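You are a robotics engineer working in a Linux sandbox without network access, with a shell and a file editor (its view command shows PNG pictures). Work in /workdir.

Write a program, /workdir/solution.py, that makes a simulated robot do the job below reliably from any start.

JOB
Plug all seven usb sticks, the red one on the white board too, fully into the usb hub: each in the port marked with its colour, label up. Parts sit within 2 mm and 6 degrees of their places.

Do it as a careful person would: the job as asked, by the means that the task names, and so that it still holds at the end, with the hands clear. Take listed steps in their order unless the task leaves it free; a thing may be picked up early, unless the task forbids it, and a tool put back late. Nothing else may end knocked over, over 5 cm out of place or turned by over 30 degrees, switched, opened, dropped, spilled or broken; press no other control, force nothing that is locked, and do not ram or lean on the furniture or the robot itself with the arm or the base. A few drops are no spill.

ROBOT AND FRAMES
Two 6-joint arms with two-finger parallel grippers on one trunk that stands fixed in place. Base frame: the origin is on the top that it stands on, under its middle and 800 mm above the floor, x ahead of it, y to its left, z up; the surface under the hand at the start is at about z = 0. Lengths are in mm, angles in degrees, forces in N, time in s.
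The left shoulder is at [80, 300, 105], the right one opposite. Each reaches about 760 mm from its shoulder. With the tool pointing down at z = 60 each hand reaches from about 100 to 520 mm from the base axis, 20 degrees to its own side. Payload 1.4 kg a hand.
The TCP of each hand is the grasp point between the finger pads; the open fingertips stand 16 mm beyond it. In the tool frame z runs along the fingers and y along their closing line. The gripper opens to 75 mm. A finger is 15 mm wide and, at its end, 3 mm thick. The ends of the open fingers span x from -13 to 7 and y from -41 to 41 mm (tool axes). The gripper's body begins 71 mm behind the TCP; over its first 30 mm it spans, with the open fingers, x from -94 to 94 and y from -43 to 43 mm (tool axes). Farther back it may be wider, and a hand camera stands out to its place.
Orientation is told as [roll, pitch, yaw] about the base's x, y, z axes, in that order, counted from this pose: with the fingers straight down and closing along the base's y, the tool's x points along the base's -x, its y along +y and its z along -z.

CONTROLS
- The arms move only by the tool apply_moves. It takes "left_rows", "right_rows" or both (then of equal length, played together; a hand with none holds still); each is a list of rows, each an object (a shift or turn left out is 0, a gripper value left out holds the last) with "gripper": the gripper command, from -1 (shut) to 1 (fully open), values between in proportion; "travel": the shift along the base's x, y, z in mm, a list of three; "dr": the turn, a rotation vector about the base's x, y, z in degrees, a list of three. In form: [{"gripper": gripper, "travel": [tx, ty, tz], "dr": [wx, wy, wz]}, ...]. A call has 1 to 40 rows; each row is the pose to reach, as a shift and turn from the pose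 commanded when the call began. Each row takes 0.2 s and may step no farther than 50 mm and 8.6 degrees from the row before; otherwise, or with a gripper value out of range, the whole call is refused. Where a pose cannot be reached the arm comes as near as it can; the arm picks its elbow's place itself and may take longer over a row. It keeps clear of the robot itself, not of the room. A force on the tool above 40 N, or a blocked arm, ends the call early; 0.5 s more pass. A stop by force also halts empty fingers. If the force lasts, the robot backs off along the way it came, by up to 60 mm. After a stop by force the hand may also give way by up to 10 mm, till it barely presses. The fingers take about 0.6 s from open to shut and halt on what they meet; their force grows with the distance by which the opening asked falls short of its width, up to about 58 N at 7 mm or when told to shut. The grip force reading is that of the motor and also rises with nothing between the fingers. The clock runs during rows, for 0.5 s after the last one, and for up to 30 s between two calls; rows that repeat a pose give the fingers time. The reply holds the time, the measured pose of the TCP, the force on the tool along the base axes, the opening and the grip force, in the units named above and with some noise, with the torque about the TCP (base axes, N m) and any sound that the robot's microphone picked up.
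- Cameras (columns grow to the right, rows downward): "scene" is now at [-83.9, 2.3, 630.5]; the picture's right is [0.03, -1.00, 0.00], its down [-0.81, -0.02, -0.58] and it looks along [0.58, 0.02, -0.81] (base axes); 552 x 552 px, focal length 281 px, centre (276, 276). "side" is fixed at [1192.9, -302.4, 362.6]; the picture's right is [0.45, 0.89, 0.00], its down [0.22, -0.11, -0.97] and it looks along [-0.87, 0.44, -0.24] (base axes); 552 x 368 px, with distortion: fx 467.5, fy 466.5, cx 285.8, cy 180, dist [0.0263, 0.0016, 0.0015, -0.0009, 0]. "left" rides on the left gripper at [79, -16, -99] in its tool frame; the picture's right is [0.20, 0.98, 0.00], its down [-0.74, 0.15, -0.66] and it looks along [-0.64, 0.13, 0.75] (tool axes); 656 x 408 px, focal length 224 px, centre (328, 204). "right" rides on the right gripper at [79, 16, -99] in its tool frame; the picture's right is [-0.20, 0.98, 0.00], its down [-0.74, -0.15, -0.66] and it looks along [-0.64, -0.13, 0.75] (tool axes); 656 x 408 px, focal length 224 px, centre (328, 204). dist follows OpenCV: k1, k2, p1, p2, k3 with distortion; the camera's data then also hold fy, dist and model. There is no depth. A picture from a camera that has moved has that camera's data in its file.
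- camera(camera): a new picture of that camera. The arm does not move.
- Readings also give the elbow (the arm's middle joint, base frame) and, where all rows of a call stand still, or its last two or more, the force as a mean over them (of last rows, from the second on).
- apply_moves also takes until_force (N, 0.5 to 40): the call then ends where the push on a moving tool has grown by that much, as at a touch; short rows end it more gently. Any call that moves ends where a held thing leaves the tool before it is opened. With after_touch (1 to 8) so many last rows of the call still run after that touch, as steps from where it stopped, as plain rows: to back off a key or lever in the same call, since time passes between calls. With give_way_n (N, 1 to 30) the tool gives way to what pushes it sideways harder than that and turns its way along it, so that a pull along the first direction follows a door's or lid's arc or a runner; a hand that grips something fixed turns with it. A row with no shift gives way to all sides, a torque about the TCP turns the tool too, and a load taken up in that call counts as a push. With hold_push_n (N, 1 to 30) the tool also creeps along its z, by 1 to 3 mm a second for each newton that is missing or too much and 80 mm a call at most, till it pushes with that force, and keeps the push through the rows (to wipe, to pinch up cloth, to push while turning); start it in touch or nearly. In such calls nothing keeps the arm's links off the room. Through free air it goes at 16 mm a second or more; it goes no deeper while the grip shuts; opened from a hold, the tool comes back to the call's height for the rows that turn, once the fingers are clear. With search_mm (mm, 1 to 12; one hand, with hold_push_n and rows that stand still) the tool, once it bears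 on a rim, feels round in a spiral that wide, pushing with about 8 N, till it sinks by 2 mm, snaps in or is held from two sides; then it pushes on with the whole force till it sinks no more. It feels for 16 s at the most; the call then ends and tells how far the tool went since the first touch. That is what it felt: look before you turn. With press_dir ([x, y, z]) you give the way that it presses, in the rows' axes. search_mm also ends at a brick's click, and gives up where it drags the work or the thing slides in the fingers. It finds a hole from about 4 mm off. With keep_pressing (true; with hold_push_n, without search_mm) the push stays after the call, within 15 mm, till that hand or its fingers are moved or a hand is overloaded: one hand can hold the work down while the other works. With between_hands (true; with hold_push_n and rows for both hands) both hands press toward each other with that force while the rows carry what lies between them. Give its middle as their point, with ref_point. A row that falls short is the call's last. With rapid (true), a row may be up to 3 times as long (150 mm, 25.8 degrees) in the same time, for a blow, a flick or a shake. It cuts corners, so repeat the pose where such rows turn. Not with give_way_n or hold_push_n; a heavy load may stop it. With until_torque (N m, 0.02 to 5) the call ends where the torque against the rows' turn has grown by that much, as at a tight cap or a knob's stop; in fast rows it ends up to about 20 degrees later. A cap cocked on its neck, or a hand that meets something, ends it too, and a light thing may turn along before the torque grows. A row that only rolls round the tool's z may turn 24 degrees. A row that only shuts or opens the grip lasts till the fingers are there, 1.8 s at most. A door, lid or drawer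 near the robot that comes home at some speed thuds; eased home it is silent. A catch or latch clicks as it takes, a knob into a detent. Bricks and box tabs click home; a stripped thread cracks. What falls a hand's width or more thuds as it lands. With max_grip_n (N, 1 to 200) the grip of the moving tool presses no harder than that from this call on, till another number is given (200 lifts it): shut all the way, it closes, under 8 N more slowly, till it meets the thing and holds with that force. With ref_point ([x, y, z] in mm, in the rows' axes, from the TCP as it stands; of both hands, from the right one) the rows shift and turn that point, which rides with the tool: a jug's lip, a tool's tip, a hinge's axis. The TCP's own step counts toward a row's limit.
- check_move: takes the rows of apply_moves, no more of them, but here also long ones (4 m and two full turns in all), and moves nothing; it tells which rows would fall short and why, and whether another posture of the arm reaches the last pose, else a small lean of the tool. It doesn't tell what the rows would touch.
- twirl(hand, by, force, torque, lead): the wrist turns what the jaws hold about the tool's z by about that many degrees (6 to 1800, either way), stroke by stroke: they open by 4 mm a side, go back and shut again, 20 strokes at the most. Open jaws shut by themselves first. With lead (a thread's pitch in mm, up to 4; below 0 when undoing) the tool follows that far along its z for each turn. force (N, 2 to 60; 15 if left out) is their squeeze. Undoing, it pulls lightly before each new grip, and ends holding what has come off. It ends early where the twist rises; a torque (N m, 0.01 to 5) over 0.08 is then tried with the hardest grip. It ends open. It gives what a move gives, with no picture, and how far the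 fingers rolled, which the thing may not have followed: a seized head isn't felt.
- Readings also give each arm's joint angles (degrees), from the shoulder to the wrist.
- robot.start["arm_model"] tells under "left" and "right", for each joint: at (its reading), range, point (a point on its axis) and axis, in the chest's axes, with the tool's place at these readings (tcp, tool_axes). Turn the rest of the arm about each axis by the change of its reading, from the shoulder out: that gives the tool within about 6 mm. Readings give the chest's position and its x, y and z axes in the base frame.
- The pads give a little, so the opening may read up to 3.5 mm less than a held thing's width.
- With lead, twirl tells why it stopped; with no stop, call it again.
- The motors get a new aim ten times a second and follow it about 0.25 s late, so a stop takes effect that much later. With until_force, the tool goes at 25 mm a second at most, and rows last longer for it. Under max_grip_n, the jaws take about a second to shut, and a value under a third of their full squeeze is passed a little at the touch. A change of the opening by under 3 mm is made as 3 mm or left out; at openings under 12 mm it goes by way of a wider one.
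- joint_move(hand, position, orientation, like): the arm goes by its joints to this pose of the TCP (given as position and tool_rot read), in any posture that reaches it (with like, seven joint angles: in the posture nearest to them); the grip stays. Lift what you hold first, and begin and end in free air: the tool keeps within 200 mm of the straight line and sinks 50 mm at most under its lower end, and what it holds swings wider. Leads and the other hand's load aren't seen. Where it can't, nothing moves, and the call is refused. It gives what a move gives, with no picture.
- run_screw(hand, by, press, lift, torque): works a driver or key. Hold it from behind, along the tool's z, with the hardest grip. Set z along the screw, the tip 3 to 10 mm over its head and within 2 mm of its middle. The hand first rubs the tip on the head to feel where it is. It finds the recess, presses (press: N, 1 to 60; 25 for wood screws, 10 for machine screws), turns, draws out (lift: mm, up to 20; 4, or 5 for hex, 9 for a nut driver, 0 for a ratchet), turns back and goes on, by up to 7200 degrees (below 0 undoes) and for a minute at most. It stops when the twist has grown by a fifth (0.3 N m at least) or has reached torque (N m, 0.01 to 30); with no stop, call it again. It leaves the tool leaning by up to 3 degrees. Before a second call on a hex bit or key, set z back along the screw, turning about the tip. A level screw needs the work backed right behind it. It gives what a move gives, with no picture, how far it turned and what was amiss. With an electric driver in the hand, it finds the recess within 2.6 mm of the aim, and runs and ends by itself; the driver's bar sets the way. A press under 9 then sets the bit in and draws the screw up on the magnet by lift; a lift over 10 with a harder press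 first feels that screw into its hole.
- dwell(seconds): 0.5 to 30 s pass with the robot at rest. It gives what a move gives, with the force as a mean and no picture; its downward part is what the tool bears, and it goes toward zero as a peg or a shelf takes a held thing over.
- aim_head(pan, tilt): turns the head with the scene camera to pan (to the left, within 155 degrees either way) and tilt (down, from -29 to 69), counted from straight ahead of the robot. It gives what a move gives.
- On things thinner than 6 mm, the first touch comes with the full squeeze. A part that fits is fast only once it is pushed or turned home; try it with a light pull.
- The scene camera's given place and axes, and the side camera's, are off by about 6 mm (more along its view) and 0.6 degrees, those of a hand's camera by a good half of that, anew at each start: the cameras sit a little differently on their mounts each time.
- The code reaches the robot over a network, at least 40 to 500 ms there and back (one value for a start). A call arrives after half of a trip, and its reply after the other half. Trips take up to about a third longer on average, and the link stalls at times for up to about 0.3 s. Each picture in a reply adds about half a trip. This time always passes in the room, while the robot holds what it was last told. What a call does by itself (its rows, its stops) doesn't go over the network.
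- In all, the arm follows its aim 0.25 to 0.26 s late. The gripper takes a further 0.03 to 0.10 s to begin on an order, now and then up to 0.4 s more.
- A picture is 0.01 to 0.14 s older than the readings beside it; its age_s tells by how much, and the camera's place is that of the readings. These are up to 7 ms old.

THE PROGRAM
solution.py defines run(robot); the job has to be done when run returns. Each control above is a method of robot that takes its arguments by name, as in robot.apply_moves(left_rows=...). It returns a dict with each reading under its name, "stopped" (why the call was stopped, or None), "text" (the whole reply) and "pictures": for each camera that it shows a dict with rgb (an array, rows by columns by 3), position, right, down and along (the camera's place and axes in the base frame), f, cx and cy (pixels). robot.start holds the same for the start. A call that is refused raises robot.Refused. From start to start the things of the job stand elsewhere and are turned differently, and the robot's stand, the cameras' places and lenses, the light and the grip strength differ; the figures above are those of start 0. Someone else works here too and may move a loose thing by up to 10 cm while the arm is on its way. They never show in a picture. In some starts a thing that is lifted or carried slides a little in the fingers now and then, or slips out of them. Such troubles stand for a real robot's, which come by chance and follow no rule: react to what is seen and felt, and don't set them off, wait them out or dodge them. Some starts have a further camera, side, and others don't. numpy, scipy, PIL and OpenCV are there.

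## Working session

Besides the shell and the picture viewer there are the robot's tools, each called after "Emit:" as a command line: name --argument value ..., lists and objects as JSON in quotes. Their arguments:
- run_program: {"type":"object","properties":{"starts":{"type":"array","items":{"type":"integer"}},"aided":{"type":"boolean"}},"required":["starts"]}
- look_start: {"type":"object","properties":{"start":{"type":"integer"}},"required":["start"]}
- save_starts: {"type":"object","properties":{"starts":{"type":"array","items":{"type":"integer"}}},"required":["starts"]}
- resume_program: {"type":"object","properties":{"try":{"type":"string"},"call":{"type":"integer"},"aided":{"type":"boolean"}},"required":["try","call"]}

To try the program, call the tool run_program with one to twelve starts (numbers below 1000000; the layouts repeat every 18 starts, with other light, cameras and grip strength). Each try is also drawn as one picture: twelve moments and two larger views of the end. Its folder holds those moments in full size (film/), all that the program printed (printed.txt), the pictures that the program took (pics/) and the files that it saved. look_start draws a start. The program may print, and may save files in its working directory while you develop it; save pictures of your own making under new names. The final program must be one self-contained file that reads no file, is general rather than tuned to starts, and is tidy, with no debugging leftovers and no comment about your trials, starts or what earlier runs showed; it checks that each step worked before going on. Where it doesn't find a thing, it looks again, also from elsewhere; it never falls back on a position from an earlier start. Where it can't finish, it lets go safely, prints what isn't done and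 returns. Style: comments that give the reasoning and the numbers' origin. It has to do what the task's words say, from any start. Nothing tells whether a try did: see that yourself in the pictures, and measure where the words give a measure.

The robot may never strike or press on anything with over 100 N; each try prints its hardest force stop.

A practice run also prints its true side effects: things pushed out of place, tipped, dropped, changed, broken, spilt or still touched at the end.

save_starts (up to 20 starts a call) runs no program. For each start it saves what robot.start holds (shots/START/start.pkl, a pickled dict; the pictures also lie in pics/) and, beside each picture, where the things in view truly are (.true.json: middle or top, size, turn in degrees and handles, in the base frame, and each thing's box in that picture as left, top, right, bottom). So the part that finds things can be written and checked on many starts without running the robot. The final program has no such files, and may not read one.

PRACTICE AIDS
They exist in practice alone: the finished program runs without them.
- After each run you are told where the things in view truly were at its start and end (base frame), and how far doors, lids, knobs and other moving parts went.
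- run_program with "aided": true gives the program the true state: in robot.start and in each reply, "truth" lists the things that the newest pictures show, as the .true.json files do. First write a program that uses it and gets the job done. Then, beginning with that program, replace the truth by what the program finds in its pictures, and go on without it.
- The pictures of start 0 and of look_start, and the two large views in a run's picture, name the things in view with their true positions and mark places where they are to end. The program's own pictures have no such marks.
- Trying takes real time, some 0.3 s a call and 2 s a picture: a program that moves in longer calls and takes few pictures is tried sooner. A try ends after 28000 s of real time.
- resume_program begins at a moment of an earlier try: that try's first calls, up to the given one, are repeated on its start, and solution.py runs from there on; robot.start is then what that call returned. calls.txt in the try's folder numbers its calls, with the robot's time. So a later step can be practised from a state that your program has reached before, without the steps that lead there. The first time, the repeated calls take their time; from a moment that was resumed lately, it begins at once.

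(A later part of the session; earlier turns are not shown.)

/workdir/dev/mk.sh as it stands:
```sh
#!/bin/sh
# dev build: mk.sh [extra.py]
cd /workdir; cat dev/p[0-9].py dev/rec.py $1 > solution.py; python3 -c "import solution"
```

```bash
cd /workdir; cat dev/p3.py; cat dev/e30.py dev/e31.py; cat dev/n.sh
```

```text
# ---------------------------------------------------------------------------- the sticks

def arc(x, y, half_x, half_y, first, last):
    angles = np.radians(np.linspace(first, last, 9))
    return np.c_[x + half_x * np.cos(angles), y + half_y * np.sin(angles)]


# The pen strokes of the white stick's label, in the stick's frame. That stick has the table's
# colour, so its lettering is most of what there is to see.
LETTERS = (arc(-9.75, 0, 2.25, 2.1, -130, 130), arc(-15.15, 0, 2.3, 2.1, 0, 360),
           np.r_[[(-19.05, 2.1), (-19.05, -2.1)], arc(-20.5, -0.9, 1.9, 1.2, 270, 90), [(-19.05, 0.3)]],
           np.array([(-24.0, -2.1), (-25.55, 0.3), (-25.55, 2.1), (-25.55, 0.3), (-27.1, -2.1)]))
STROKES = np.concatenate([np.stack([line[:-1], line[1:]], 1) for line in LETTERS])
# A stick that has fallen may lie on its label. To the cameras it is then another kind of stick,
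# whose name is its colour with this ending; its pose is told as if it lay the right way up.
UNDERSIDE = " underside"
PLUG_TIP = frame((PLUG_LENGTH, 0, 0))


def paper_of(colour):
    return np.array((1, 0.97, 0.75) if colour == "red" else (1, 1, 1))


def stick_corners(margin=0.0):
    return np.array([(x, y, z) for x in (-BODY_LENGTH - margin, PLUG_LENGTH + margin)
                     for y in (-BODY_HALF_WIDTH - margin, BODY_HALF_WIDTH + margin)
                     for z in (-BODY_HALF_HEIGHT, BODY_HALF_HEIGHT)])


def on_axis(port, depth):
    """The pose of a stick that is in line with a port, its tip at some depth."""
    return port @ frame((depth - PLUG_LENGTH, 0, 0))


def stick_at(middle, yaw):
    return frame(middle, yaw=yaw) @ frame((-STICK_MIDDLE, 0, 0))


def middle_of(S):
    return carry(S, (STICK_MIDDLE, 0, 0))


class StickDrawing:
    """How much of each pixel the parts of a stick cover, for its pose T in the camera's frame."""

    def __init__(self, T, rays, kind, blur):
        self.level = on_plane(T, rays, 2, 0)
        self.rise = on_plane(T, rays, 2, 1) - self.level
        self.colour = colour = kind.split()[0]
        top, low = BODY_HALF_HEIGHT, PLUG_HALF_HEIGHT
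        top_edge, plug_top = self.body_edge(top), self.plug_edge(low)
        upper = np.minimum(top_edge, self.body_edge(low))
        whole = np.minimum(upper, np.minimum(self.body_edge(-0.6), self.body_edge(-3.3)))
        plug = np.minimum(plug_top, np.minimum(self.plug_edge(0), self.plug_edge(-low)))
        self.outline = np.minimum(whole, plug)
        # The body's upper half hides the plug, and the plug hides the body's lower half.
        upper, plug = cover(upper, blur), cover(plug, blur)
        self.plug, self.plug_top = plug * (1 - upper), cover(plug_top, blur) * (1 - upper)
        self.body = upper + (cover(whole, blur) - upper) * (1 - plug)
        self.ground = 1 - self.body - self.plug
        self.top = cover(top_edge + 0.1, blur)
        # The picture's blur in mm, along and across the stick.
        self.smear = [blur * np.median(np.hypot(*np.gradient(c[::2, ::2]))) / 2 for c in self.at(0)]
        x, y = self.at(low)
        self.windows = self.spot(x - 7.4, np.abs(y) - 3.0, 0.85, 0.93) * (1 - upper)
        self.x, self.y = x, y = self.at(top)
        self.hole = self.spot(x + 39.35, y - (-3.0 if UNDERSIDE in kind else 3.0), 1.0, 1.0)
        self.unknown, self.text = np.zeros(x.shape, bool), np.zeros(x.shape)
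        if UNDERSIDE in kind:
            self.label = self.windows = np.zeros(x.shape)
            return
        if colour == "red":
            # Its label is a blank pad, 1.1 mm thick.
            pad = [rounded_box(a + 8.1, b, 7.75, 6.9, 1.0) for a, b in ((x, y), self.at(top + 1.1))]
            self.label = cover(np.minimum(*pad), blur)
            return
        self.label = cover(rounded_box(x - LABEL_X, y, 13.3, 6.8, 1.2), blur)
        self.text = 0.4 * self.spot(x - LABEL_X, y, 9.7, 2.6)
        if colour != "white":
            self.unknown = rounded_box(x - LABEL_X, y, 11.5, 4.8, 2.0) < 0
        elif np.mean(self.smear) < 1.3:
            self.text = 0.85 * self.lettering()

    def at(self, z):
        return np.moveaxis((self.level + self.rise * z)[..., :2], -1, 0)

    def body_edge(self, z):
        x, y = self.at(z)
        half = BODY_LENGTH / 2
        return rounded_box(x + half, y, half, BODY_HALF_WIDTH, np.where(x < -half, 7.8, 2.4))

    def plug_edge(self, z):
        x, y = self.at(z)
        return rounded_box(x - PLUG_LENGTH / 2 + 1, y, PLUG_LENGTH / 2 + 1, PLUG_HALF_WIDTH, 0.3)

    def spot(self, x, y, half_x, half_y):
        """A rectangle that may be smaller than the blur."""
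        return band(x, half_x, self.smear[0]) * band(y, half_y, self.smear[1])

    def lettering(self):
        smear = np.mean(self.smear)
        near = rounded_box(self.x - LABEL_X, self.y, 10.5, 2.7, 0) < 3 * smear
        points = np.c_[self.x[near], self.y[near]][:, None] - STROKES[:, 0]
        way = STROKES[:, 1] - STROKES[:, 0]
        share = np.clip((points * way).sum(-1) / (way ** 2).sum(-1), 0, 1)
        ink = np.zeros(near.shape)
        ink[near] = band(np.linalg.norm(points - share[..., None] * way, axis=-1).min(1), 0.45, smear)
        return ink

    def layers(self):
        """The stick's parts, with shading that changes round its sides and on the ground by them."""
        u, v = (self.x - STICK_MIDDLE) / 30, self.y / 15
        sides = self.body - self.top
        shadow = self.ground * np.exp(-np.maximum(self.outline, 0) / 2)
        return np.stack([self.top, self.top * u, self.label, self.text, self.hole, self.plug, self.plug_top,
                         self.windows, *(part * k for part in (sides, shadow) for k in (1, u, v))], -1)

    def template(self, sigma):
        """The stick's usual contrast on a grey ground (a label's brightness is 1), and weights.

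        The metal plug may mirror a lamp or the dark room, so it counts for little.
        """
        tint = np.array(TINT[self.colour])
        shadow = 0.3 * np.exp(-np.maximum(self.outline, 0) / 2.5)
        image = (0.6 * self.body + 0.4 * self.top - 0.7 * self.hole)[..., None] * tint
        image += self.label[..., None] * (paper_of(self.colour) - tint)
        greys = 0.85 * self.ground * (1 - shadow) - self.text + 0.6 * self.plug - 0.5 * self.windows
        weights = (self.outline < 4) * np.where(self.at(0)[0] < -0.5, 1, 0.15 if self.colour == "white" else 1)
        return (contrast(170 * np.maximum(image + greys[..., None], 0), np.ones(weights.shape), sigma),
                weights.astype(np.float32))


def spot_sticks(view, kind, centre, reach, blind):
    """The likeliest poses of a stick within reach mm of centre and level with it.

    The picture is laid onto the plane of the stick's top, where only the heading is open.
    """
    camera = view.pose[:3, 3] - centre
    step = float(np.clip(np.linalg.norm(camera) / view.f * 1.3, 1.5, 2.6))
    half = int(38 / step)
    x_range, y_range = (centre[k] + np.array([-1, 1]) * (reach + half * step) for k in (0, 1))
    image, valid = view.flatten(centre[2] + BODY_HALF_HEIGHT, x_range, y_range, step, blind)
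    if valid.mean() < 0.05:
        return []
    image = contrast(image, valid, 7 / step)
    grid = np.arange(-half, half + 1) * step
    rays = np.dstack([*np.meshgrid(grid, grid, indexing="ij"), np.full((len(grid),) * 2, BODY_HALF_HEIGHT)]) - camera
    yaws = np.arange(0, 360, 15)
    scores = [likeness(image, valid, *StickDrawing(stick_at(-camera, yaw), rays, kind, 0.9).template(7 / step))
              for yaw in yaws]
    scores, best = np.max(scores, 0), yaws[np.argmax(scores, 0)]
    rows, columns = np.nonzero((scores == cv2.dilate(scores, np.ones((half, half)))) & (scores > 0.3))
    peaks = sorted(zip(rows, columns), key=lambda at: -scores[at])[:3]
    return [stick_at(centre + (i * step - reach, j * step - reach, 0), best[i, j]) for i, j in peaks]


def match_stick(view, T, kind, radius, close=False):
    """The best likeness of a drawn stick within radius pixels of T, and the pose there.

    From close by the pattern on its top is enough, so shadows and background can be left out.
    """
    box = view.box_round(view.project(T, stick_corners(9)))
    if box is None or T[2, 3] < 40:
        return 0.0, T
    drawing, close = StickDrawing(T, view.rays(box), kind, 0.9), close and UNDERSIDE not in kind
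    sigma = 1.5 if close else min(5 * view.f / T[2, 3], 6)
    template, weights = drawing.template(sigma)
    if close:
        top = (drawing.body_edge(BODY_HALF_HEIGHT) < -1) & ~drawing.unknown
        weights = top * np.where(cut(view.hidden, box), 0.2, 1).astype(np.float32)
    wide = np.array(box) + (0, 0, 2 * radius, 2 * radius)
    image, valid = (cut(cv2.copyMakeBorder(a, *[radius] * 4, cv2.BORDER_CONSTANT), wide)
                    for a in (view.rgb, 1 - view.hidden))
    image = contrast(cv2.GaussianBlur(image, (0, 0), 0.6), valid, sigma)
    _, score, _, at = cv2.minMaxLoc(likeness(image, valid, template, weights))
    return score, frame((*((np.array(at) - radius) / view.f * T[2, 3]), 0)) @ T


def at_known_distance(T, spread):
    """The stiffness for a stick at T that may move within spread, but not along the line of sight.

    One picture tells that distance only to some millimetres, and mostly too short.
    """
    middle = np.array([STICK_MIDDLE, 0, 0])
    sight = middle - inv(T)[:3, 3]
    sight /= np.linalg.norm(sight)
    return within(spread, np.r_[sight, np.radians(np.cross(middle, sight))])


def along_sight(S, camera, normal, distance):
    """The stick S, slid along the line of sight till it has moved by distance along normal."""
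    sight = middle_of(S) - camera
    return frame(sight * distance / (sight @ normal)) @ S


def fit_stick(view, T, kind, stiffness, prior=None):
    """Fits a stick whose pose T is good to about two pixels, first in a blurred picture.

    Returns the pose in the camera's frame, how dark the lettering is (0 to about 1) and the
    misfit, or None if too little of the stick is in sight.
    """
    prior = T if prior is None else prior
    for blur in (1.6, 0.9):
        box = view.box_round(view.project(T, stick_corners(6)))
        if box is None:
            return None
        rays = view.rays(box)
        drawing = StickDrawing(T, rays, kind, blur)
        mask = (drawing.outline < 1.5 + blur) & ~drawing.unknown
        seen = mask & (cut(view.hidden, box) == 0)
        if seen.sum() < max(60, 0.4 * mask.sum()):
            return None
        image = cv2.GaussianBlur(view.rgb, (0, 0), np.sqrt(blur ** 2 - BLUR ** 2))
        patch = (high_pass(cut(image, box), seen, 2 + blur)[seen],
                 lambda P: high_pass(StickDrawing(P, rays, kind, blur).layers(), seen, 2 + blur)[seen])
        T, _, [(paint, misfit)] = match_layers([patch], T, stiffness, prior, 6)
    return T, -paint[3].mean() / cut(image, box)[seen].mean(), misfit


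def colour_of(view, T, guess):
    """The colour of the stick at T, from the hue of its body against that of its label, if that shows."""
    if UNDERSIDE in guess:
        return guess
    box = view.box_round(view.project(T, stick_corners(4)))
    drawing = StickDrawing(T, view.rays(box), guess, 1.0)
    seen = (drawing.outline < 2) & ~drawing.unknown & (cut(view.hidden, box) == 0)
    layers = np.stack([drawing.top - drawing.label, drawing.label, drawing.body - drawing.top, drawing.text,
                       drawing.plug, drawing.ground], -1)[seen]
    body, label = np.linalg.solve(layers.T @ layers + 0.01 * np.eye(6), layers.T @ cut(view.rgb, box)[seen])[:2]
    # The share of red, green and blue light that the body swallows; blur thins all three alike.
    swallowed = 1 - body / np.maximum(label / paper_of(guess), 1)
    if np.linalg.norm(swallowed) < 0.4:
        return "white"
    usual = {colour: 1 - np.array(tint) for colour, tint in TINT.items() if colour != "white"}
    return max(usual, key=lambda colour: usual[colour] @ swallowed / np.linalg.norm(usual[colour]))


def find_sticks(view, kind, centre, reach, blind=()):
    """Likeness and rough pose of the things round centre that look like this stick, best first."""
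    found = []
    for S in spot_sticks(view, kind, np.array(centre, float), reach, blind):
        guesses = [inv(view.pose) @ stick_at(middle_of(S), heading(S) + turn) for turn in (-6, 0, 6, 174, 180, 186)]
        score, T = max((match_stick(view, T, kind, 4) for T in guesses), key=lambda match: match[0])
        if score > 0.4:
            found.append((score - 0.25 * (colour_of(view, T, kind) != kind), view.pose @ T))
    return sorted(found, key=lambda entry: -entry[0])
def _run(self):
    self.measure_hub()
    self.survey()
    for colour in COLOURS:
        if self.leads_for(colour):
            self.sticks[colour] = self.leads[colour].pop(0)
    self.plug('red')
    print([l[5:110] for l in REC.lines if ' to red' in l or 'swept' in l or 'pushed' in l])
Job.run = _run
# dev: lets sticks fall on purpose, to practise the recovery
_carry = Job.carry_on
STATE = {'colour': None, 'done': set(), 'job': None}
def carry_on(self, colour):
    STATE['colour'], STATE['job'] = colour, self
    _carry(self, colour)
Job.carry_on = carry_on
_ga = Recorder.__getattr__
def ga(self, name):
    f = _ga(self, name)
    if name != 'apply_moves': return f
    def call(**k):
        job = STATE['job']; side = 'left' if 'left_rows' in k else 'right'; rows = k[side + '_rows']
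        if 'rng' not in STATE: STATE['rng'] = np.random.default_rng(int(abs(self.start['left_position'][0] * 977 + self.start['right_position'][2] * 131)))
        rng = STATE['rng']
        if job and STATE['colour'] not in STATE['done'] and len(rows) > 14 and np.linalg.norm(rows[-1]['travel']) > 60:
            hand = job.hands[side == 'right']
            if hand.held is not None and rng.random() < 0.75:
                STATE['done'].add(STATE['colour'])
                cut_ = int(rng.integers(3, len(rows) - 7)); rows = rows[:cut_ + 4]
                rows[cut_]['gripper'] = min(1, (hand.opening + 8) / 37.5 - 1); rows[cut_ + 3]['gripper'] = -1
                f(**{side + '_rows': rows})
                o = dict(f(**{side + '_rows': [{'gripper': -1}] * 3})); o['stopped'] = 'DROP'
                return o
        return f(**k)
    return call
Recorder.__getattr__ = ga
#!/bin/sh
# n.sh run from to [exclude regex]
awk -v a=$2 -v b=$3 '$1>=a && $1<=b' $(ls -d /workdir/runs/$1 /workdir/runs/$1_* 2>/dev/null | head -1)/notes.txt | grep -v -E "${4:-^$}" | sed 's/  */ /g; s/(\[ */[/g; s/\])/]/g' | awk '/ blocked /{s=s" "$4":"substr($5,1,1)$6$7$8;next}{if(s)print " BLOCKED",s;s="";print}' | cut -c1-${W:-190}
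```

```bash
cd /workdir; dev/mk.sh; grep -c STATE solution.py
```

```text
0
```

Emit:
run_program --starts '[181,182,176,194,173,175,167,168,200,170]' --aided true

```text
start 181: the program ran to its end; ended at 859 s after 575 calls; force stops 0; side effects: none; picture: runs/029_start181/film.png
truly, at the start (base frame, mm): usb stick middle [605.0, 405.0, 17.0], turned -91.0 degrees; usb stick middle [387.0, 324.0, 4.0], turned 91.0 degrees; usb stick middle [257.0, -89.0, 4.0], turned 80.0 degrees; usb stick middle [313.0, -28.0, 4.0], turned 69.0 degrees; usb stick middle [277.0, -186.0, 4.0], turned -177.0 degrees; usb stick middle [411.0, 19.0, 4.0], turned -180.0 degrees; usb stick middle [367.0, -160.0, 4.0], turned 84.0 degrees; camera target plate middle [456.0, 332.0, 14.0], turned -93.0 degrees; bench scale middle [375.0, -350.0, 9.0], turned -90.0 degrees; crimp pin middle [354.0, 344.0, 3.0], turned -59.0 degrees; copier power key middle [540.0, -316.0, 46.0], slid to -0.0 (shut 0.0, open 2.0); copier copy key middle [540.0, -360.0, 46.0], slid to -0.0 (shut 0.0, open 2.0); dowel pin middle [366.0, 141.0, 29.0], turned -90.0 degrees; bench scale tare button middle [289.0, -405.0, 19.0], slid to -0.0 (shut 0.0, open 2.0); copier check key middle [540.0, -400.0, 46.0], slid to -0.0 (shut 0.0, open 2.0); dowel pin middle [314.0, 141.0, 29.0], turned -90.0 degrees
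truly, at the end (base frame, mm): usb stick middle [193.0, 319.0, 23.0], turned 179.0 degrees; usb stick middle [193.0, 272.0, 23.0], turned 180.0 degrees; usb stick middle [193.0, 226.0, 23.0], turned -180.0 degrees; usb stick middle [193.0, 180.0, 23.0], turned -179.0 degrees; usb stick middle [193.0, 134.0, 23.0], turned -180.0 degrees; usb stick middle [193.0, 88.0, 23.0], turned 180.0 degrees; usb stick middle [193.0, 42.0, 23.0], turned 180.0 degrees; bench scale middle [375.0, -350.0, 9.0], turned -90.0 degrees; crimp pin middle [354.0, 344.0, 3.0], turned -59.0 degrees; bench scale tare button middle [289.0, -405.0, 19.0], slid to -0.0 (shut 0.0, open 2.0); camera target plate middle [456.0, 332.0, 14.0], turned -93.0 degrees; copier check key middle [540.0, -400.0, 46.0], slid to -0.0 (shut 0.0, open 2.0); steel parts dish middle [340.0, -540.0, 21.0], turned -90.0 degrees; copier erase key middle [540.0, -440.0, 46.0], slid to -0.0 (shut 0.0, open 2.0); copier copy key middle [540.0, -360.0, 46.0], slid to -0.0 (shut 0.0, open 2.0); red test lead middle [345.0, 544.0, 3.0]
truly, parts that move: copier power key slides from 0 (shut) to 2 (open) mm: -0 at the start, -0 to -0 on the way, -0 at the end; copier copy key slides from 0 (shut) to 2 (open) mm: -0 at the start, -0 to -0 on the way, -0 at the end; bench scale tare button slides from 0 (shut) to 2 (open) mm: -0 at the start, -0 to -0 on the way, -0 at the end; copier check key slides from 0 (shut) to 2 (open) mm: -0 at the start, -0 to -0 on the way, -0 at the end; copier erase key slides from 0 (shut) to 2 (open) mm: -0 at the start, -0 to -0 on the way, -0 at the end; pendant reverse key slides from 0 (shut) to 2 (open) mm: -0 at the start, -0 to -0 on the way, -0 at the end
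288 !! blue left (0, -8, 0) blue it is no longer under the hand
All seven sticks are plugged in.
{'re': 12.4, 'wh': 11.6, 'gr': 12.5, 'or': 12.3, 'bl': 12.3, 'ye': 12.2}
real 1563 cpu 175 sim 859 loud 1

start 182: the program ran to its end; ended at 1343 s after 837 calls; force stops 0; side effects: none; picture: runs/029_start182/film.png
truly, at the start (base frame, mm): usb stick middle [621.0, 393.0, 17.0], turned -89.0 degrees; usb stick middle [317.0, 23.0, 4.0], turned -10.0 degrees; usb stick middle [81.0, -123.0, 4.0], turned 73.0 degrees; usb stick middle [159.0, -11.0, 4.0], turned 115.0 degrees; usb stick middle [137.0, -240.0, 4.0], turned 170.0 degrees; usb stick middle [420.0, -91.0, 4.0], turned 120.0 degrees; usb stick middle [424.0, 24.0, 4.0], turned -175.0 degrees; bench scale middle [375.0, -350.0, 9.0], turned -90.0 degrees; camera target plate middle [474.0, 314.0, 14.0], turned -91.0 degrees; crimp pin middle [354.0, 344.0, 3.0], turned -59.0 degrees; copier power key middle [540.0, -316.0, 46.0], slid to -0.0 (shut 0.0, open 2.0); copier copy key middle [540.0, -360.0, 46.0], slid to -0.0 (shut 0.0, open 2.0); dowel pin middle [366.0, 141.0, 29.0], turned -90.0 degrees; bench scale tare button middle [289.0, -405.0, 19.0], slid to -0.0 (shut 0.0, open 2.0); dowel pin middle [314.0, 141.0, 29.0], turned -90.0 degrees; pin stand middle [340.0, 115.0, 9.0], turned -90.0 degrees
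truly, at the end (base frame, mm): usb stick middle [104.0, 255.0, 4.0], turned -25.0 degrees; usb stick middle [193.0, 272.0, 23.0], turned -180.0 degrees; usb stick middle [193.0, 226.0, 23.0], turned -180.0 degrees; usb stick middle [193.0, 180.0, 23.0], turned -180.0 degrees; usb stick middle [193.0, 134.0, 23.0], turned 180.0 degrees; usb stick middle [193.0, 88.0, 23.0], turned -180.0 degrees; usb stick middle [193.0, 42.0, 23.0], turned 180.0 degrees; bench scale middle [375.0, -350.0, 9.0], turned -90.0 degrees; bench scale tare button middle [289.0, -405.0, 19.0], slid to -0.0 (shut 0.0, open 2.0); crimp pin middle [354.0, 344.0, 3.0], turned -59.0 degrees; copier check key middle [540.0, -400.0, 46.0], slid to -0.0 (shut 0.0, open 2.0); red test lead middle [345.0, 544.0, 3.0]; copier copy key middle [540.0, -360.0, 46.0], slid to -0.0 (shut 0.0, open 2.0); copier erase key middle [540.0, -440.0, 46.0], slid to -0.0 (shut 0.0, open 2.0); steel parts dish middle [340.0, -540.0, 21.0], turned -90.0 degrees; camera target plate middle [474.0, 314.0, 14.0], turned -91.0 degrees
truly, parts that move: copier power key slides from 0 (shut) to 2 (open) mm: -0 at the start, -0 to -0 on the way, -0 at the end; copier copy key slides from 0 (shut) to 2 (open) mm: -0 at the start, -0 to -0 on the way, -0 at the end; bench scale tare button slides from 0 (shut) to 2 (open) mm: -0 at the start, -0 to -0 on the way, -0 at the end; copier check key slides from 0 (shut) to 2 (open) mm: -0 at the start, -0 to -0 on the way, -0 at the end; copier erase key slides from 0 (shut) to 2 (open) mm: -0 at the start, -0 to -0 on the way, -0 at the end; pendant reverse key slides from 0 (shut) to 2 (open) mm: -0 at the start, -0 to -0 on the way, -0 at the end; pendant minus key slides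 from 0 (shut) to 2 (open) mm: -0 at the start, -0 to -0 on the way, -0 at the end; pendant stop key slides from 0 (shut) to 2 (open) mm: -0 at the start, -0 to -0 on the way, -0 at the end
127 !! red left (0, 6, -33.5, -1) red stopped in row 5 (left hand): the held thing left the tool; the co
132 !! lost red there is no way to take it to its port
160 !! lost red there is no way to take it to its port
Not plugged in: red
{'or': 12.6, 'wh': 12.2, 'gr': 12.5, 'bl': 12.7, 'ye': 11.6}
real 2093 cpu 227 sim 1343 loud 24

start 176: the program ran to its end; ended at 893 s after 624 calls; force stops 0; side effects: none; picture: runs/029_start176/film.png
truly, at the start (base frame, mm): usb stick middle [647.0, 389.0, 17.0], turned -91.0 degrees; usb stick middle [181.0, -177.0, 4.0], turned 43.0 degrees; usb stick middle [433.0, -155.0, 4.0], turned -98.0 degrees; usb stick middle [171.0, -86.0, 4.0], turned 70.0 degrees; usb stick middle [386.0, 258.0, 4.0], turned 25.0 degrees; usb stick middle [430.0, -12.0, 4.0], turned -19.0 degrees; usb stick middle [322.0, -92.0, 4.0], turned -123.0 degrees; bench scale middle [375.0, -350.0, 9.0], turned -90.0 degrees; crimp pin middle [354.0, 344.0, 3.0], turned -59.0 degrees; camera target plate middle [498.0, 316.0, 14.0], turned -93.0 degrees; copier power key middle [540.0, -316.0, 46.0], slid to -0.0 (shut 0.0, open 2.0); copier copy key middle [540.0, -360.0, 46.0], slid to -0.0 (shut 0.0, open 2.0); dowel pin middle [366.0, 141.0, 29.0], turned -90.0 degrees; bench scale tare button middle [289.0, -405.0, 19.0], slid to -0.0 (shut 0.0, open 2.0); copier check key middle [540.0, -400.0, 46.0], slid to -0.0 (shut 0.0, open 2.0); dowel pin middle [314.0, 141.0, 29.0], turned -90.0 degrees
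truly, at the end (base frame, mm): usb stick middle [193.0, 318.0, 23.0], turned 180.0 degrees; usb stick middle [193.0, 272.0, 23.0], turned -180.0 degrees; usb stick middle [193.0, 226.0, 23.0], turned 180.0 degrees; usb stick middle [193.0, 180.0, 23.0], turned 180.0 degrees; usb stick middle [193.0, 134.0, 23.0], turned 180.0 degrees; usb stick middle [193.0, 88.0, 23.0], turned -180.0 degrees; usb stick middle [193.0, 42.0, 23.0], turned -180.0 degrees; bench scale middle [375.0, -350.0, 9.0], turned -90.0 degrees; bench scale tare button middle [289.0, -405.0, 19.0], slid to -0.0 (shut 0.0, open 2.0); crimp pin middle [354.0, 344.0, 3.0], turned -59.0 degrees; copier check key middle [540.0, -400.0, 46.0], slid to -0.0 (shut 0.0, open 2.0); copier erase key middle [540.0, -440.0, 46.0], slid to -0.0 (shut 0.0, open 2.0); copier copy key middle [540.0, -360.0, 46.0], slid to -0.0 (shut 0.0, open 2.0); red test lead middle [345.0, 544.0, 3.0]; steel parts dish middle [340.0, -540.0, 21.0], turned -90.0 degrees; copier power key middle [540.0, -316.0, 46.0], slid to -0.0 (shut 0.0, open 2.0)
truly, parts that move: copier power key slides from 0 (shut) to 2 (open) mm: -0 at the start, -0 to -0 on the way, -0 at the end; copier copy key slides from 0 (shut) to 2 (open) mm: -0 at the start, -0 to -0 on the way, -0 at the end; bench scale tare button slides from 0 (shut) to 2 (open) mm: -0 at the start, -0 to -0 on the way, -0 at the end; copier check key slides from 0 (shut) to 2 (open) mm: -0 at the start, -0 to -0 on the way, -0 at the end; copier erase key slides from 0 (shut) to 2 (open) mm: -0 at the start, -0 to -0 on the way, -0 at the end; pendant reverse key slides from 0 (shut) to 2 (open) mm: -0 at the start, -0 to -0 on the way, -0 at the end; pendant minus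 key slides from 0 (shut) to 2 (open) mm: -0 at the start, -0 to -0 on the way, -0 at the end; pendant run key slides from 0 (shut) to 2 (open) mm: -0 at the start, -0 to -0 on the way, -0 at the end
201 !! orange left (0, -8, 0) orange it is no longer under the hand
All seven sticks are plugged in.
{'re': 12.5, 'wh': 11.9, 'gr': 12.5, 'or': 12.4, 'bl': 12.2, 'ye': 12.1}
real 1614 cpu 176 sim 893 loud 1

start 194: the program ran to its end; ended at 958 s after 639 calls; force stops 0; side effects: none; picture: runs/029_start194/film.png
truly, at the start (base frame, mm): usb stick middle [647.0, 389.0, 17.0], turned -91.0 degrees; usb stick middle [181.0, -177.0, 4.0], turned 43.0 degrees; usb stick middle [433.0, -155.0, 4.0], turned -98.0 degrees; usb stick middle [171.0, -86.0, 4.0], turned 70.0 degrees; usb stick middle [386.0, 258.0, 4.0], turned 25.0 degrees; usb stick middle [430.0, -12.0, 4.0], turned -19.0 degrees; usb stick middle [322.0, -92.0, 4.0], turned -123.0 degrees; bench scale middle [375.0, -350.0, 9.0], turned -90.0 degrees; crimp pin middle [354.0, 344.0, 3.0], turned -59.0 degrees; camera target plate middle [498.0, 316.0, 14.0], turned -93.0 degrees; copier power key middle [540.0, -316.0, 46.0], slid to -0.0 (shut 0.0, open 2.0); copier copy key middle [540.0, -360.0, 46.0], slid to -0.0 (shut 0.0, open 2.0); dowel pin middle [366.0, 141.0, 29.0], turned -90.0 degrees; bench scale tare button middle [289.0, -405.0, 19.0], slid to -0.0 (shut 0.0, open 2.0); dowel pin middle [314.0, 141.0, 29.0], turned -90.0 degrees; pin stand middle [340.0, 115.0, 9.0], turned -90.0 degrees
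truly, at the end (base frame, mm): usb stick middle [193.0, 318.0, 23.0], turned 179.0 degrees; usb stick middle [193.0, 272.0, 23.0], turned -180.0 degrees; usb stick middle [193.0, 226.0, 23.0], turned -180.0 degrees; usb stick middle [193.0, 180.0, 23.0], turned -180.0 degrees; usb stick middle [193.0, 134.0, 23.0], turned 180.0 degrees; usb stick middle [193.0, 88.0, 23.0], turned 180.0 degrees; usb stick middle [193.0, 42.0, 23.0], turned -180.0 degrees; bench scale middle [375.0, -350.0, 9.0], turned -90.0 degrees; bench scale tare button middle [289.0, -405.0, 19.0], slid to -0.0 (shut 0.0, open 2.0); crimp pin middle [354.0, 344.0, 3.0], turned -59.0 degrees; copier check key middle [540.0, -400.0, 46.0], slid to -0.0 (shut 0.0, open 2.0); red test lead middle [345.0, 544.0, 3.0]; copier erase key middle [540.0, -440.0, 46.0], slid to -0.0 (shut 0.0, open 2.0); copier copy key middle [540.0, -360.0, 46.0], slid to -0.0 (shut 0.0, open 2.0); steel parts dish middle [340.0, -540.0, 21.0], turned -90.0 degrees; copier power key middle [540.0, -316.0, 46.0], slid to -0.0 (shut 0.0, open 2.0)
truly, parts that move: copier power key slides from 0 (shut) to 2 (open) mm: -0 at the start, -0 to -0 on the way, -0 at the end; copier copy key slides from 0 (shut) to 2 (open) mm: -0 at the start, -0 to -0 on the way, -0 at the end; bench scale tare button slides from 0 (shut) to 2 (open) mm: -0 at the start, -0 to -0 on the way, -0 at the end; copier check key slides from 0 (shut) to 2 (open) mm: -0 at the start, -0 to -0 on the way, -0 at the end; copier erase key slides from 0 (shut) to 2 (open) mm: -0 at the start, -0 to -0 on the way, -0 at the end; pendant reverse key slides from 0 (shut) to 2 (open) mm: -0 at the start, -0 to -0 on the way, -0 at the end; pendant minus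 key slides from 0 (shut) to 2 (open) mm: -0 at the start, -0 to -0 on the way, -0 at the end; pendant run key slides from 0 (shut) to 2 (open) mm: -0 at the start, -0 to -0 on the way, -0 at the end
All seven sticks are plugged in.
{'re': 12.3, 'wh': 11.4, 'gr': 12.4, 'or': 12.2, 'bl': 12.5, 'ye': 12.0}
real 1697 cpu 183 sim 958 loud 0

start 173: the program ran to its end; ended at 874 s after 545 calls; force stops 0; side effects: none; picture: runs/029_start173/film.png
truly, at the start (base frame, mm): usb stick middle [569.0, 303.0, 17.0], turned -81.0 degrees; usb stick middle [265.0, -77.0, 4.0], turned 22.0 degrees; usb stick middle [185.0, -237.0, 4.0], turned 66.0 degrees; usb stick middle [370.0, -109.0, 4.0], turned 85.0 degrees; usb stick middle [278.0, 125.0, 4.0], turned 9.0 degrees; usb stick middle [380.0, -308.0, 4.0], turned -14.0 degrees; usb stick middle [102.0, -119.0, 4.0], turned -144.0 degrees; camera target plate middle [436.0, 204.0, 14.0], turned -83.0 degrees; crimp pin middle [304.0, 244.0, 3.0], turned -59.0 degrees; copier power key middle [490.0, -416.0, 46.0], slid to -0.0 (shut 0.0, open 2.0); white plastic board middle [553.0, 358.0, 6.0], turned -82.0 degrees; bench scale middle [325.0, -450.0, 9.0], turned -90.0 degrees; copier copy key middle [490.0, -460.0, 46.0], slid to -0.0 (shut 0.0, open 2.0); red test lead middle [295.0, 444.0, 3.0]; copier check key middle [490.0, -500.0, 46.0], slid to -0.0 (shut 0.0, open 2.0); pendant reverse key middle [540.0, 117.0, 26.0], slid to -0.0 (shut 0.0, open 2.0)
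truly, at the end (base frame, mm): usb stick middle [143.0, 218.0, 23.0], turned -179.0 degrees; usb stick middle [143.0, 172.0, 23.0], turned 180.0 degrees; usb stick middle [143.0, 126.0, 23.0], turned -180.0 degrees; usb stick middle [143.0, 80.0, 23.0], turned -180.0 degrees; usb stick middle [143.0, 34.0, 23.0], turned 180.0 degrees; usb stick middle [143.0, -12.0, 23.0], turned 180.0 degrees; usb stick middle [143.0, -58.0, 23.0], turned -180.0 degrees; bench scale middle [325.0, -450.0, 9.0], turned -90.0 degrees; copier power key middle [490.0, -416.0, 46.0], slid to -0.0 (shut 0.0, open 2.0); red test lead middle [295.0, 444.0, 3.0]; copier copy key middle [490.0, -460.0, 46.0], slid to -0.0 (shut 0.0, open 2.0); copier check key middle [490.0, -500.0, 46.0], slid to -0.0 (shut 0.0, open 2.0); copier erase key middle [490.0, -540.0, 46.0], slid to -0.0 (shut 0.0, open 2.0); bench scale tare button middle [239.0, -505.0, 19.0], slid to -0.0 (shut 0.0, open 2.0); stick copier middle [530.0, -480.0, 23.0], turned -90.0 degrees; crimp pin middle [304.0, 244.0, 3.0], turned -59.0 degrees
truly, parts that move: copier power key slides from 0 (shut) to 2 (open) mm: -0 at the start, -0 to -0 on the way, -0 at the end; copier copy key slides from 0 (shut) to 2 (open) mm: -0 at the start, -0 to -0 on the way, -0 at the end; copier check key slides from 0 (shut) to 2 (open) mm: -0 at the start, -0 to -0 on the way, -0 at the end; pendant reverse key slides from 0 (shut) to 2 (open) mm: -0 at the start, -0 to -0 on the way, -0 at the end; copier erase key slides from 0 (shut) to 2 (open) mm: -0 at the start, -0 to -0 on the way, -0 at the end; bench scale tare button slides from 0 (shut) to 2 (open) mm: -0 at the start, -0 to -0 on the way, -0 at the end; pendant minus key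 slides from 0 (shut) to 2 (open) mm: -0 at the start, -0 to -0 on the way, -0 at the end; pendant run key slides from 0 (shut) to 2 (open) mm: -0 at the start, -0 to -0 on the way, -0 at the end
31    cal skipped right -70.0 there is no way for the arm
All seven sticks are plugged in.
{'bl': 13.3, 're': 12.3, 'wh': 11.5, 'gr': 12.8, 'or': 12.4, 'ye': 12.5}
real 1599 cpu 172 sim 874 loud 1

start 175: the program ran to its end; ended at 1748 s after 941 calls; force stops 0; side effects: none; picture: runs/029_start175/film.png
truly, at the start (base frame, mm): usb stick middle [550.0, 373.0, 17.0], turned -86.0 degrees; usb stick middle [338.0, 163.0, 4.0], turned -177.0 degrees; usb stick middle [380.0, -285.0, 4.0], turned 152.0 degrees; usb stick middle [336.0, -161.0, 4.0], turned -124.0 degrees; usb stick middle [102.0, -62.0, 4.0], turned 90.0 degrees; usb stick middle [309.0, -80.0, 4.0], turned 68.0 degrees; usb stick middle [71.0, -163.0, 4.0], turned 158.0 degrees; camera target plate middle [408.0, 287.0, 14.0], turned -88.0 degrees; copier power key middle [490.0, -416.0, 46.0], slid to -0.0 (shut 0.0, open 2.0); copier copy key middle [490.0, -460.0, 46.0], slid to -0.0 (shut 0.0, open 2.0); bench scale middle [325.0, -450.0, 9.0], turned -90.0 degrees; red test lead middle [295.0, 444.0, 3.0]; white plastic board middle [539.0, 429.0, 6.0], turned -87.0 degrees; copier check key middle [490.0, -500.0, 46.0], slid to -0.0 (shut 0.0, open 2.0); pendant reverse key middle [540.0, 117.0, 26.0], slid to -0.0 (shut 0.0, open 2.0); stick copier middle [530.0, -480.0, 23.0], turned -90.0 degrees
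truly, at the end (base frame, mm): usb stick middle [147.0, 88.0, 4.0], turned 104.0 degrees; usb stick middle [143.0, 172.0, 23.0], turned 180.0 degrees; usb stick middle [143.0, 126.0, 23.0], turned 180.0 degrees; usb stick middle [143.0, 80.0, 23.0], turned -180.0 degrees; usb stick middle [143.0, 34.0, 23.0], turned -180.0 degrees; usb stick middle [143.0, -12.0, 23.0], turned 180.0 degrees; usb stick middle [143.0, -58.0, 23.0], turned 180.0 degrees; copier power key middle [490.0, -416.0, 46.0], slid to -0.0 (shut 0.0, open 2.0); bench scale middle [325.0, -450.0, 9.0], turned -90.0 degrees; copier copy key middle [490.0, -460.0, 46.0], slid to -0.0 (shut 0.0, open 2.0); red test lead middle [295.0, 444.0, 3.0]; copier check key middle [490.0, -500.0, 46.0], slid to -0.0 (shut 0.0, open 2.0); camera target plate middle [408.0, 287.0, 14.0], turned -88.0 degrees; stick copier middle [530.0, -480.0, 23.0], turned -90.0 degrees; bench scale tare button middle [239.0, -505.0, 19.0], slid to -0.0 (shut 0.0, open 2.0); white plastic board middle [539.0, 429.0, 6.0], turned -87.0 degrees
truly, parts that move: copier power key slides from 0 (shut) to 2 (open) mm: -0 at the start, -0 to -0 on the way, -0 at the end; copier copy key slides from 0 (shut) to 2 (open) mm: -0 at the start, -0 to -0 on the way, -0 at the end; copier check key slides from 0 (shut) to 2 (open) mm: -0 at the start, -0 to -0 on the way, -0 at the end; pendant reverse key slides from 0 (shut) to 2 (open) mm: -0 at the start, -0 to -0 on the way, -0 at the end; bench scale tare button slides from 0 (shut) to 2 (open) mm: -0 at the start, -0 to -0 on the way, -0 at the end; copier erase key slides from 0 (shut) to 2 (open) mm: -0 at the start, -0 to -0 on the way, -0 at the end
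30    cal skipped right -70.0 there is no way for the arm
126 !! red left (0, -21, 24, 8) red the hand does not get to its place
147 !! red left (0, -14, 24, 8) red the hand does not get to its place
Not plugged in: red
{'bl': 12.5, 'wh': 11.6, 'gr': 12.8, 'or': 12.5, 'ye': 12.2}
real 2519 cpu 297 sim 1748 loud 27

start 167: the program ran to its end; ended at 904 s after 536 calls; force stops 0; side effects: none; picture: runs/029_start167/film.png
truly, at the start (base frame, mm): usb stick middle [605.0, 336.0, 17.0], turned -93.0 degrees; usb stick middle [329.0, 208.0, 4.0], turned -76.0 degrees; usb stick middle [84.0, -63.0, 4.0], turned 130.0 degrees; usb stick middle [406.0, -80.0, 4.0], turned -85.0 degrees; usb stick middle [435.0, 145.0, 4.0], turned 175.0 degrees; usb stick middle [119.0, -163.0, 4.0], turned -54.0 degrees; usb stick middle [336.0, -198.0, 4.0], turned 142.0 degrees; camera target plate middle [453.0, 268.0, 14.0], turned -95.0 degrees; crimp pin middle [354.0, 294.0, 3.0], turned -59.0 degrees; bench scale middle [375.0, -400.0, 9.0], turned -90.0 degrees; copier power key middle [540.0, -366.0, 46.0], slid to -0.0 (shut 0.0, open 2.0); bench scale tare button middle [289.0, -455.0, 19.0], slid to -0.0 (shut 0.0, open 2.0); dowel pin middle [366.0, 91.0, 29.0], turned -90.0 degrees; red test lead middle [345.0, 494.0, 3.0]; dowel pin middle [314.0, 91.0, 29.0], turned -90.0 degrees; stick copier middle [580.0, -430.0, 23.0], turned -90.0 degrees
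truly, at the end (base frame, mm): usb stick middle [193.0, 268.0, 23.0], turned -180.0 degrees; usb stick middle [193.0, 222.0, 23.0], turned -180.0 degrees; usb stick middle [193.0, 176.0, 23.0], turned 180.0 degrees; usb stick middle [193.0, 130.0, 23.0], turned -179.0 degrees; usb stick middle [193.0, 84.0, 23.0], turned 180.0 degrees; usb stick middle [193.0, 38.0, 23.0], turned -179.0 degrees; usb stick middle [193.0, -8.0, 23.0], turned -180.0 degrees; bench scale tare button middle [289.0, -455.0, 19.0], slid to -0.0 (shut 0.0, open 2.0); bench scale middle [375.0, -400.0, 9.0], turned -90.0 degrees; crimp pin middle [354.0, 294.0, 3.0], turned -59.0 degrees; red test lead middle [345.0, 494.0, 3.0]; camera target plate middle [453.0, 268.0, 14.0], turned -95.0 degrees; steel parts dish middle [340.0, -590.0, 21.0], turned -90.0 degrees; copier copy key middle [540.0, -410.0, 46.0], slid to -0.0 (shut 0.0, open 2.0); copier check key middle [540.0, -450.0, 46.0], slid to -0.0 (shut 0.0, open 2.0); copier power key middle [540.0, -366.0, 46.0], slid to -0.0 (shut 0.0, open 2.0)
truly, parts that move: copier power key slides from 0 (shut) to 2 (open) mm: -0 at the start, -0 to -0 on the way, -0 at the end; bench scale tare button slides from 0 (shut) to 2 (open) mm: -0 at the start, -0 to -0 on the way, -0 at the end; copier copy key slides from 0 (shut) to 2 (open) mm: -0 at the start, -0 to -0 on the way, -0 at the end; copier erase key slides from 0 (shut) to 2 (open) mm: -0 at the start, -0 to -0 on the way, -0 at the end; copier check key slides from 0 (shut) to 2 (open) mm: -0 at the start, -0 to -0 on the way, -0 at the end; pendant reverse key slides from 0 (shut) to 2 (open) mm: -0 at the start, -0 to -0 on the way, -0 at the end; pendant stop key slides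 from 0 (shut) to 2 (open) mm: -0 at the start, -0 to -0 on the way, -0 at the end; pendant minus key slides from 0 (shut) to 2 (open) mm: -0 at the start, -0 to -0 on the way, -0 at the end
All seven sticks are plugged in.
{'re': 12.5, 'wh': 11.6, 'gr': 12.6, 'or': 12.4, 'bl': 12.6, 'ye': 12.4}
real 1616 cpu 176 sim 904 loud 0

start 168: the program ran to its end; ended at 979 s after 491 calls; force stops 0; side effects: none; picture: runs/029_start168/film.png
truly, at the start (base frame, mm): usb stick middle [625.0, 352.0, 17.0], turned -79.0 degrees; usb stick middle [390.0, -28.0, 4.0], turned 44.0 degrees; usb stick middle [98.0, -105.0, 4.0], turned 90.0 degrees; usb stick middle [330.0, -122.0, 4.0], turned -122.0 degrees; usb stick middle [417.0, -168.0, 4.0], turned -158.0 degrees; usb stick middle [347.0, -207.0, 4.0], turned 107.0 degrees; usb stick middle [168.0, -11.0, 4.0], turned 115.0 degrees; crimp pin middle [354.0, 294.0, 3.0], turned -59.0 degrees; camera target plate middle [494.0, 250.0, 14.0], turned -81.0 degrees; bench scale middle [375.0, -400.0, 9.0], turned -90.0 degrees; copier power key middle [540.0, -366.0, 46.0], slid to -0.0 (shut 0.0, open 2.0); bench scale tare button middle [289.0, -455.0, 19.0], slid to -0.0 (shut 0.0, open 2.0); dowel pin middle [366.0, 91.0, 29.0], turned -90.0 degrees; red test lead middle [345.0, 494.0, 3.0]; dowel pin middle [314.0, 91.0, 29.0], turned -90.0 degrees; stick copier middle [580.0, -430.0, 23.0], turned -90.0 degrees
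truly, at the end (base frame, mm): usb stick middle [193.0, 267.0, 23.0], turned -178.0 degrees; usb stick middle [193.0, 222.0, 23.0], turned -180.0 degrees; usb stick middle [193.0, 176.0, 23.0], turned 180.0 degrees; usb stick middle [193.0, 130.0, 23.0], turned 180.0 degrees; usb stick middle [193.0, 84.0, 23.0], turned 180.0 degrees; usb stick middle [193.0, 38.0, 23.0], turned 180.0 degrees; usb stick middle [193.0, -8.0, 23.0], turned 180.0 degrees; bench scale middle [375.0, -400.0, 9.0], turned -90.0 degrees; bench scale tare button middle [289.0, -455.0, 19.0], slid to -0.0 (shut 0.0, open 2.0); red test lead middle [345.0, 494.0, 3.0]; copier copy key middle [540.0, -410.0, 46.0], slid to -0.0 (shut 0.0, open 2.0); copier check key middle [540.0, -450.0, 46.0], slid to -0.0 (shut 0.0, open 2.0); copier power key middle [540.0, -366.0, 46.0], slid to -0.0 (shut 0.0, open 2.0); copier erase key middle [540.0, -490.0, 46.0], slid to -0.0 (shut 0.0, open 2.0); steel parts dish middle [340.0, -590.0, 21.0], turned -90.0 degrees; stick copier middle [580.0, -430.0, 23.0], turned -90.0 degrees
truly, parts that move: copier power key slides from 0 (shut) to 2 (open) mm: -0 at the start, -0 to -0 on the way, -0 at the end; bench scale tare button slides from 0 (shut) to 2 (open) mm: -0 at the start, -0 to -0 on the way, -0 at the end; copier copy key slides from 0 (shut) to 2 (open) mm: -0 at the start, -0 to -0 on the way, -0 at the end; copier check key slides from 0 (shut) to 2 (open) mm: -0 at the start, -0 to -0 on the way, -0 at the end; copier erase key slides from 0 (shut) to 2 (open) mm: -0 at the start, -0 to -0 on the way, -0 at the end; pendant reverse key slides from 0 (shut) to 2 (open) mm: -0 at the start, -0 to -0 on the way, -0 at the end; pendant minus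 key slides from 0 (shut) to 2 (open) mm: -0 at the start, -0 to -0 on the way, -0 at the end
All seven sticks are plugged in.
{'bl': 12.4, 're': 12.1, 'wh': 11.5, 'gr': 12.7, 'or': 12.9, 'ye': 12.2}
real 1647 cpu 175 sim 979 loud 0

start 200: the program ran to its end; ended at 1090 s after 604 calls; force stops 0; side effects: none; picture: runs/029_start200/film.png
truly, at the start (base frame, mm): usb stick middle [621.0, 393.0, 17.0], turned -89.0 degrees; usb stick middle [317.0, 23.0, 4.0], turned -10.0 degrees; usb stick middle [81.0, -123.0, 4.0], turned 73.0 degrees; usb stick middle [159.0, -11.0, 4.0], turned 115.0 degrees; usb stick middle [137.0, -240.0, 4.0], turned 170.0 degrees; usb stick middle [420.0, -91.0, 4.0], turned 120.0 degrees; usb stick middle [424.0, 24.0, 4.0], turned -175.0 degrees; bench scale middle [375.0, -350.0, 9.0], turned -90.0 degrees; camera target plate middle [474.0, 314.0, 14.0], turned -91.0 degrees; crimp pin middle [354.0, 344.0, 3.0], turned -59.0 degrees; copier power key middle [540.0, -316.0, 46.0], slid to -0.0 (shut 0.0, open 2.0); copier copy key middle [540.0, -360.0, 46.0], slid to -0.0 (shut 0.0, open 2.0); dowel pin middle [366.0, 141.0, 29.0], turned -90.0 degrees; bench scale tare button middle [289.0, -405.0, 19.0], slid to -0.0 (shut 0.0, open 2.0); copier check key middle [540.0, -400.0, 46.0], slid to -0.0 (shut 0.0, open 2.0); dowel pin middle [314.0, 141.0, 29.0], turned -90.0 degrees
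truly, at the end (base frame, mm): usb stick middle [193.0, 318.0, 23.0], turned 180.0 degrees; usb stick middle [193.0, 272.0, 23.0], turned -180.0 degrees; usb stick middle [193.0, 226.0, 23.0], turned -180.0 degrees; usb stick middle [193.0, 180.0, 23.0], turned -180.0 degrees; usb stick middle [193.0, 134.0, 23.0], turned 180.0 degrees; usb stick middle [193.0, 88.0, 23.0], turned 180.0 degrees; usb stick middle [193.0, 42.0, 23.0], turned 180.0 degrees; bench scale middle [375.0, -350.0, 9.0], turned -90.0 degrees; crimp pin middle [354.0, 344.0, 3.0], turned -59.0 degrees; bench scale tare button middle [289.0, -405.0, 19.0], slid to -0.0 (shut 0.0, open 2.0); red test lead middle [345.0, 544.0, 3.0]; copier check key middle [540.0, -400.0, 46.0], slid to -0.0 (shut 0.0, open 2.0); copier erase key middle [540.0, -440.0, 46.0], slid to -0.0 (shut 0.0, open 2.0); copier copy key middle [540.0, -360.0, 46.0], slid to -0.0 (shut 0.0, open 2.0); steel parts dish middle [340.0, -540.0, 21.0], turned -90.0 degrees; camera target plate middle [474.0, 314.0, 14.0], turned -91.0 degrees
truly, parts that move: copier power key slides from 0 (shut) to 2 (open) mm: -0 at the start, -0 to -0 on the way, -0 at the end; copier copy key slides from 0 (shut) to 2 (open) mm: -0 at the start, -0 to -0 on the way, -0 at the end; bench scale tare button slides from 0 (shut) to 2 (open) mm: -0 at the start, -0 to -0 on the way, -0 at the end; copier check key slides from 0 (shut) to 2 (open) mm: -0 at the start, -0 to -0 on the way, -0 at the end; copier erase key slides from 0 (shut) to 2 (open) mm: -0 at the start, -0 to -0 on the way, -0 at the end; pendant reverse key slides from 0 (shut) to 2 (open) mm: -0 at the start, -0 to -0 on the way, -0 at the end; pendant stop key slides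 from 0 (shut) to 2 (open) mm: -0 at the start, -0 to -0 on the way, -0 at the end; pendant minus key slides from 0 (shut) to 2 (open) mm: -0 at the start, -0 to -0 on the way, -0 at the end
185 !! green left (0, -8, 0) green it is no longer under the hand
All seven sticks are plugged in.
{'or': 12.5, 're': 12.2, 'wh': 11.3, 'gr': 12.4, 'bl': 12.1, 'ye': 12.2}
real 1765 cpu 178 sim 1090 loud 1

start 170: the program ran to its end; ended at 888 s after 574 calls; force stops 0; side effects: none; picture: runs/029_start170/film.png
truly, at the start (base frame, mm): usb stick middle [605.0, 352.0, 17.0], turned -87.0 degrees; usb stick middle [343.0, -131.0, 4.0], turned -83.0 degrees; usb stick middle [185.0, -241.0, 4.0], turned 65.0 degrees; usb stick middle [330.0, -242.0, 4.0], turned 158.0 degrees; usb stick middle [413.0, -107.0, 4.0], turned 57.0 degrees; usb stick middle [228.0, -154.0, 4.0], turned -128.0 degrees; usb stick middle [427.0, -36.0, 4.0], turned -17.0 degrees; crimp pin middle [354.0, 294.0, 3.0], turned -59.0 degrees; camera target plate middle [462.0, 267.0, 14.0], turned -89.0 degrees; bench scale middle [375.0, -400.0, 9.0], turned -90.0 degrees; copier power key middle [540.0, -366.0, 46.0], slid to -0.0 (shut 0.0, open 2.0); bench scale tare button middle [289.0, -455.0, 19.0], slid to -0.0 (shut 0.0, open 2.0); dowel pin middle [366.0, 91.0, 29.0], turned -90.0 degrees; red test lead middle [345.0, 494.0, 3.0]; dowel pin middle [314.0, 91.0, 29.0], turned -90.0 degrees; stick copier middle [580.0, -430.0, 23.0], turned -90.0 degrees
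truly, at the end (base frame, mm): usb stick middle [193.0, 268.0, 23.0], turned -180.0 degrees; usb stick middle [193.0, 222.0, 23.0], turned 180.0 degrees; usb stick middle [193.0, 176.0, 23.0], turned 180.0 degrees; usb stick middle [193.0, 130.0, 23.0], turned 180.0 degrees; usb stick middle [193.0, 84.0, 23.0], turned 180.0 degrees; usb stick middle [193.0, 38.0, 23.0], turned -180.0 degrees; usb stick middle [193.0, -8.0, 23.0], turned 180.0 degrees; bench scale middle [375.0, -400.0, 9.0], turned -90.0 degrees; bench scale tare button middle [289.0, -455.0, 19.0], slid to -0.0 (shut 0.0, open 2.0); red test lead middle [345.0, 494.0, 3.0]; crimp pin middle [354.0, 294.0, 3.0], turned -59.0 degrees; copier copy key middle [540.0, -410.0, 46.0], slid to -0.0 (shut 0.0, open 2.0); camera target plate middle [462.0, 267.0, 14.0], turned -89.0 degrees; copier check key middle [540.0, -450.0, 46.0], slid to -0.0 (shut 0.0, open 2.0); copier power key middle [540.0, -366.0, 46.0], slid to -0.0 (shut 0.0, open 2.0); steel parts dish middle [340.0, -590.0, 21.0], turned -90.0 degrees
truly, parts that move: copier power key slides from 0 (shut) to 2 (open) mm: -0 at the start, -0 to -0 on the way, -0 at the end; bench scale tare button slides from 0 (shut) to 2 (open) mm: -0 at the start, -0 to -0 on the way, -0 at the end; copier copy key slides from 0 (shut) to 2 (open) mm: -0 at the start, -0 to -0 on the way, -0 at the end; copier erase key slides from 0 (shut) to 2 (open) mm: -0 at the start, -0 to -0 on the way, -0 at the end; copier check key slides from 0 (shut) to 2 (open) mm: -0 at the start, -0 to -0 on the way, -0 at the end; pendant reverse key slides from 0 (shut) to 2 (open) mm: -0 at the start, -0 to -0 on the way, -0 at the end; pendant stop key slides from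 0 (shut) to 2 (open) mm: -0 at the start, -0 to -0 on the way, -0 at the end; pendant minus key slides from 0 (shut) to 2 (open) mm: -0 at the start, -0 to -0 on the way, -0 at the end
All seven sticks are plugged in.
{'re': 12.1, 'wh': 11.7, 'gr': 12.3, 'or': 12.6, 'bl': 12.4, 'ye': 12.6}
real 1582 cpu 175 sim 888 loud 0
```

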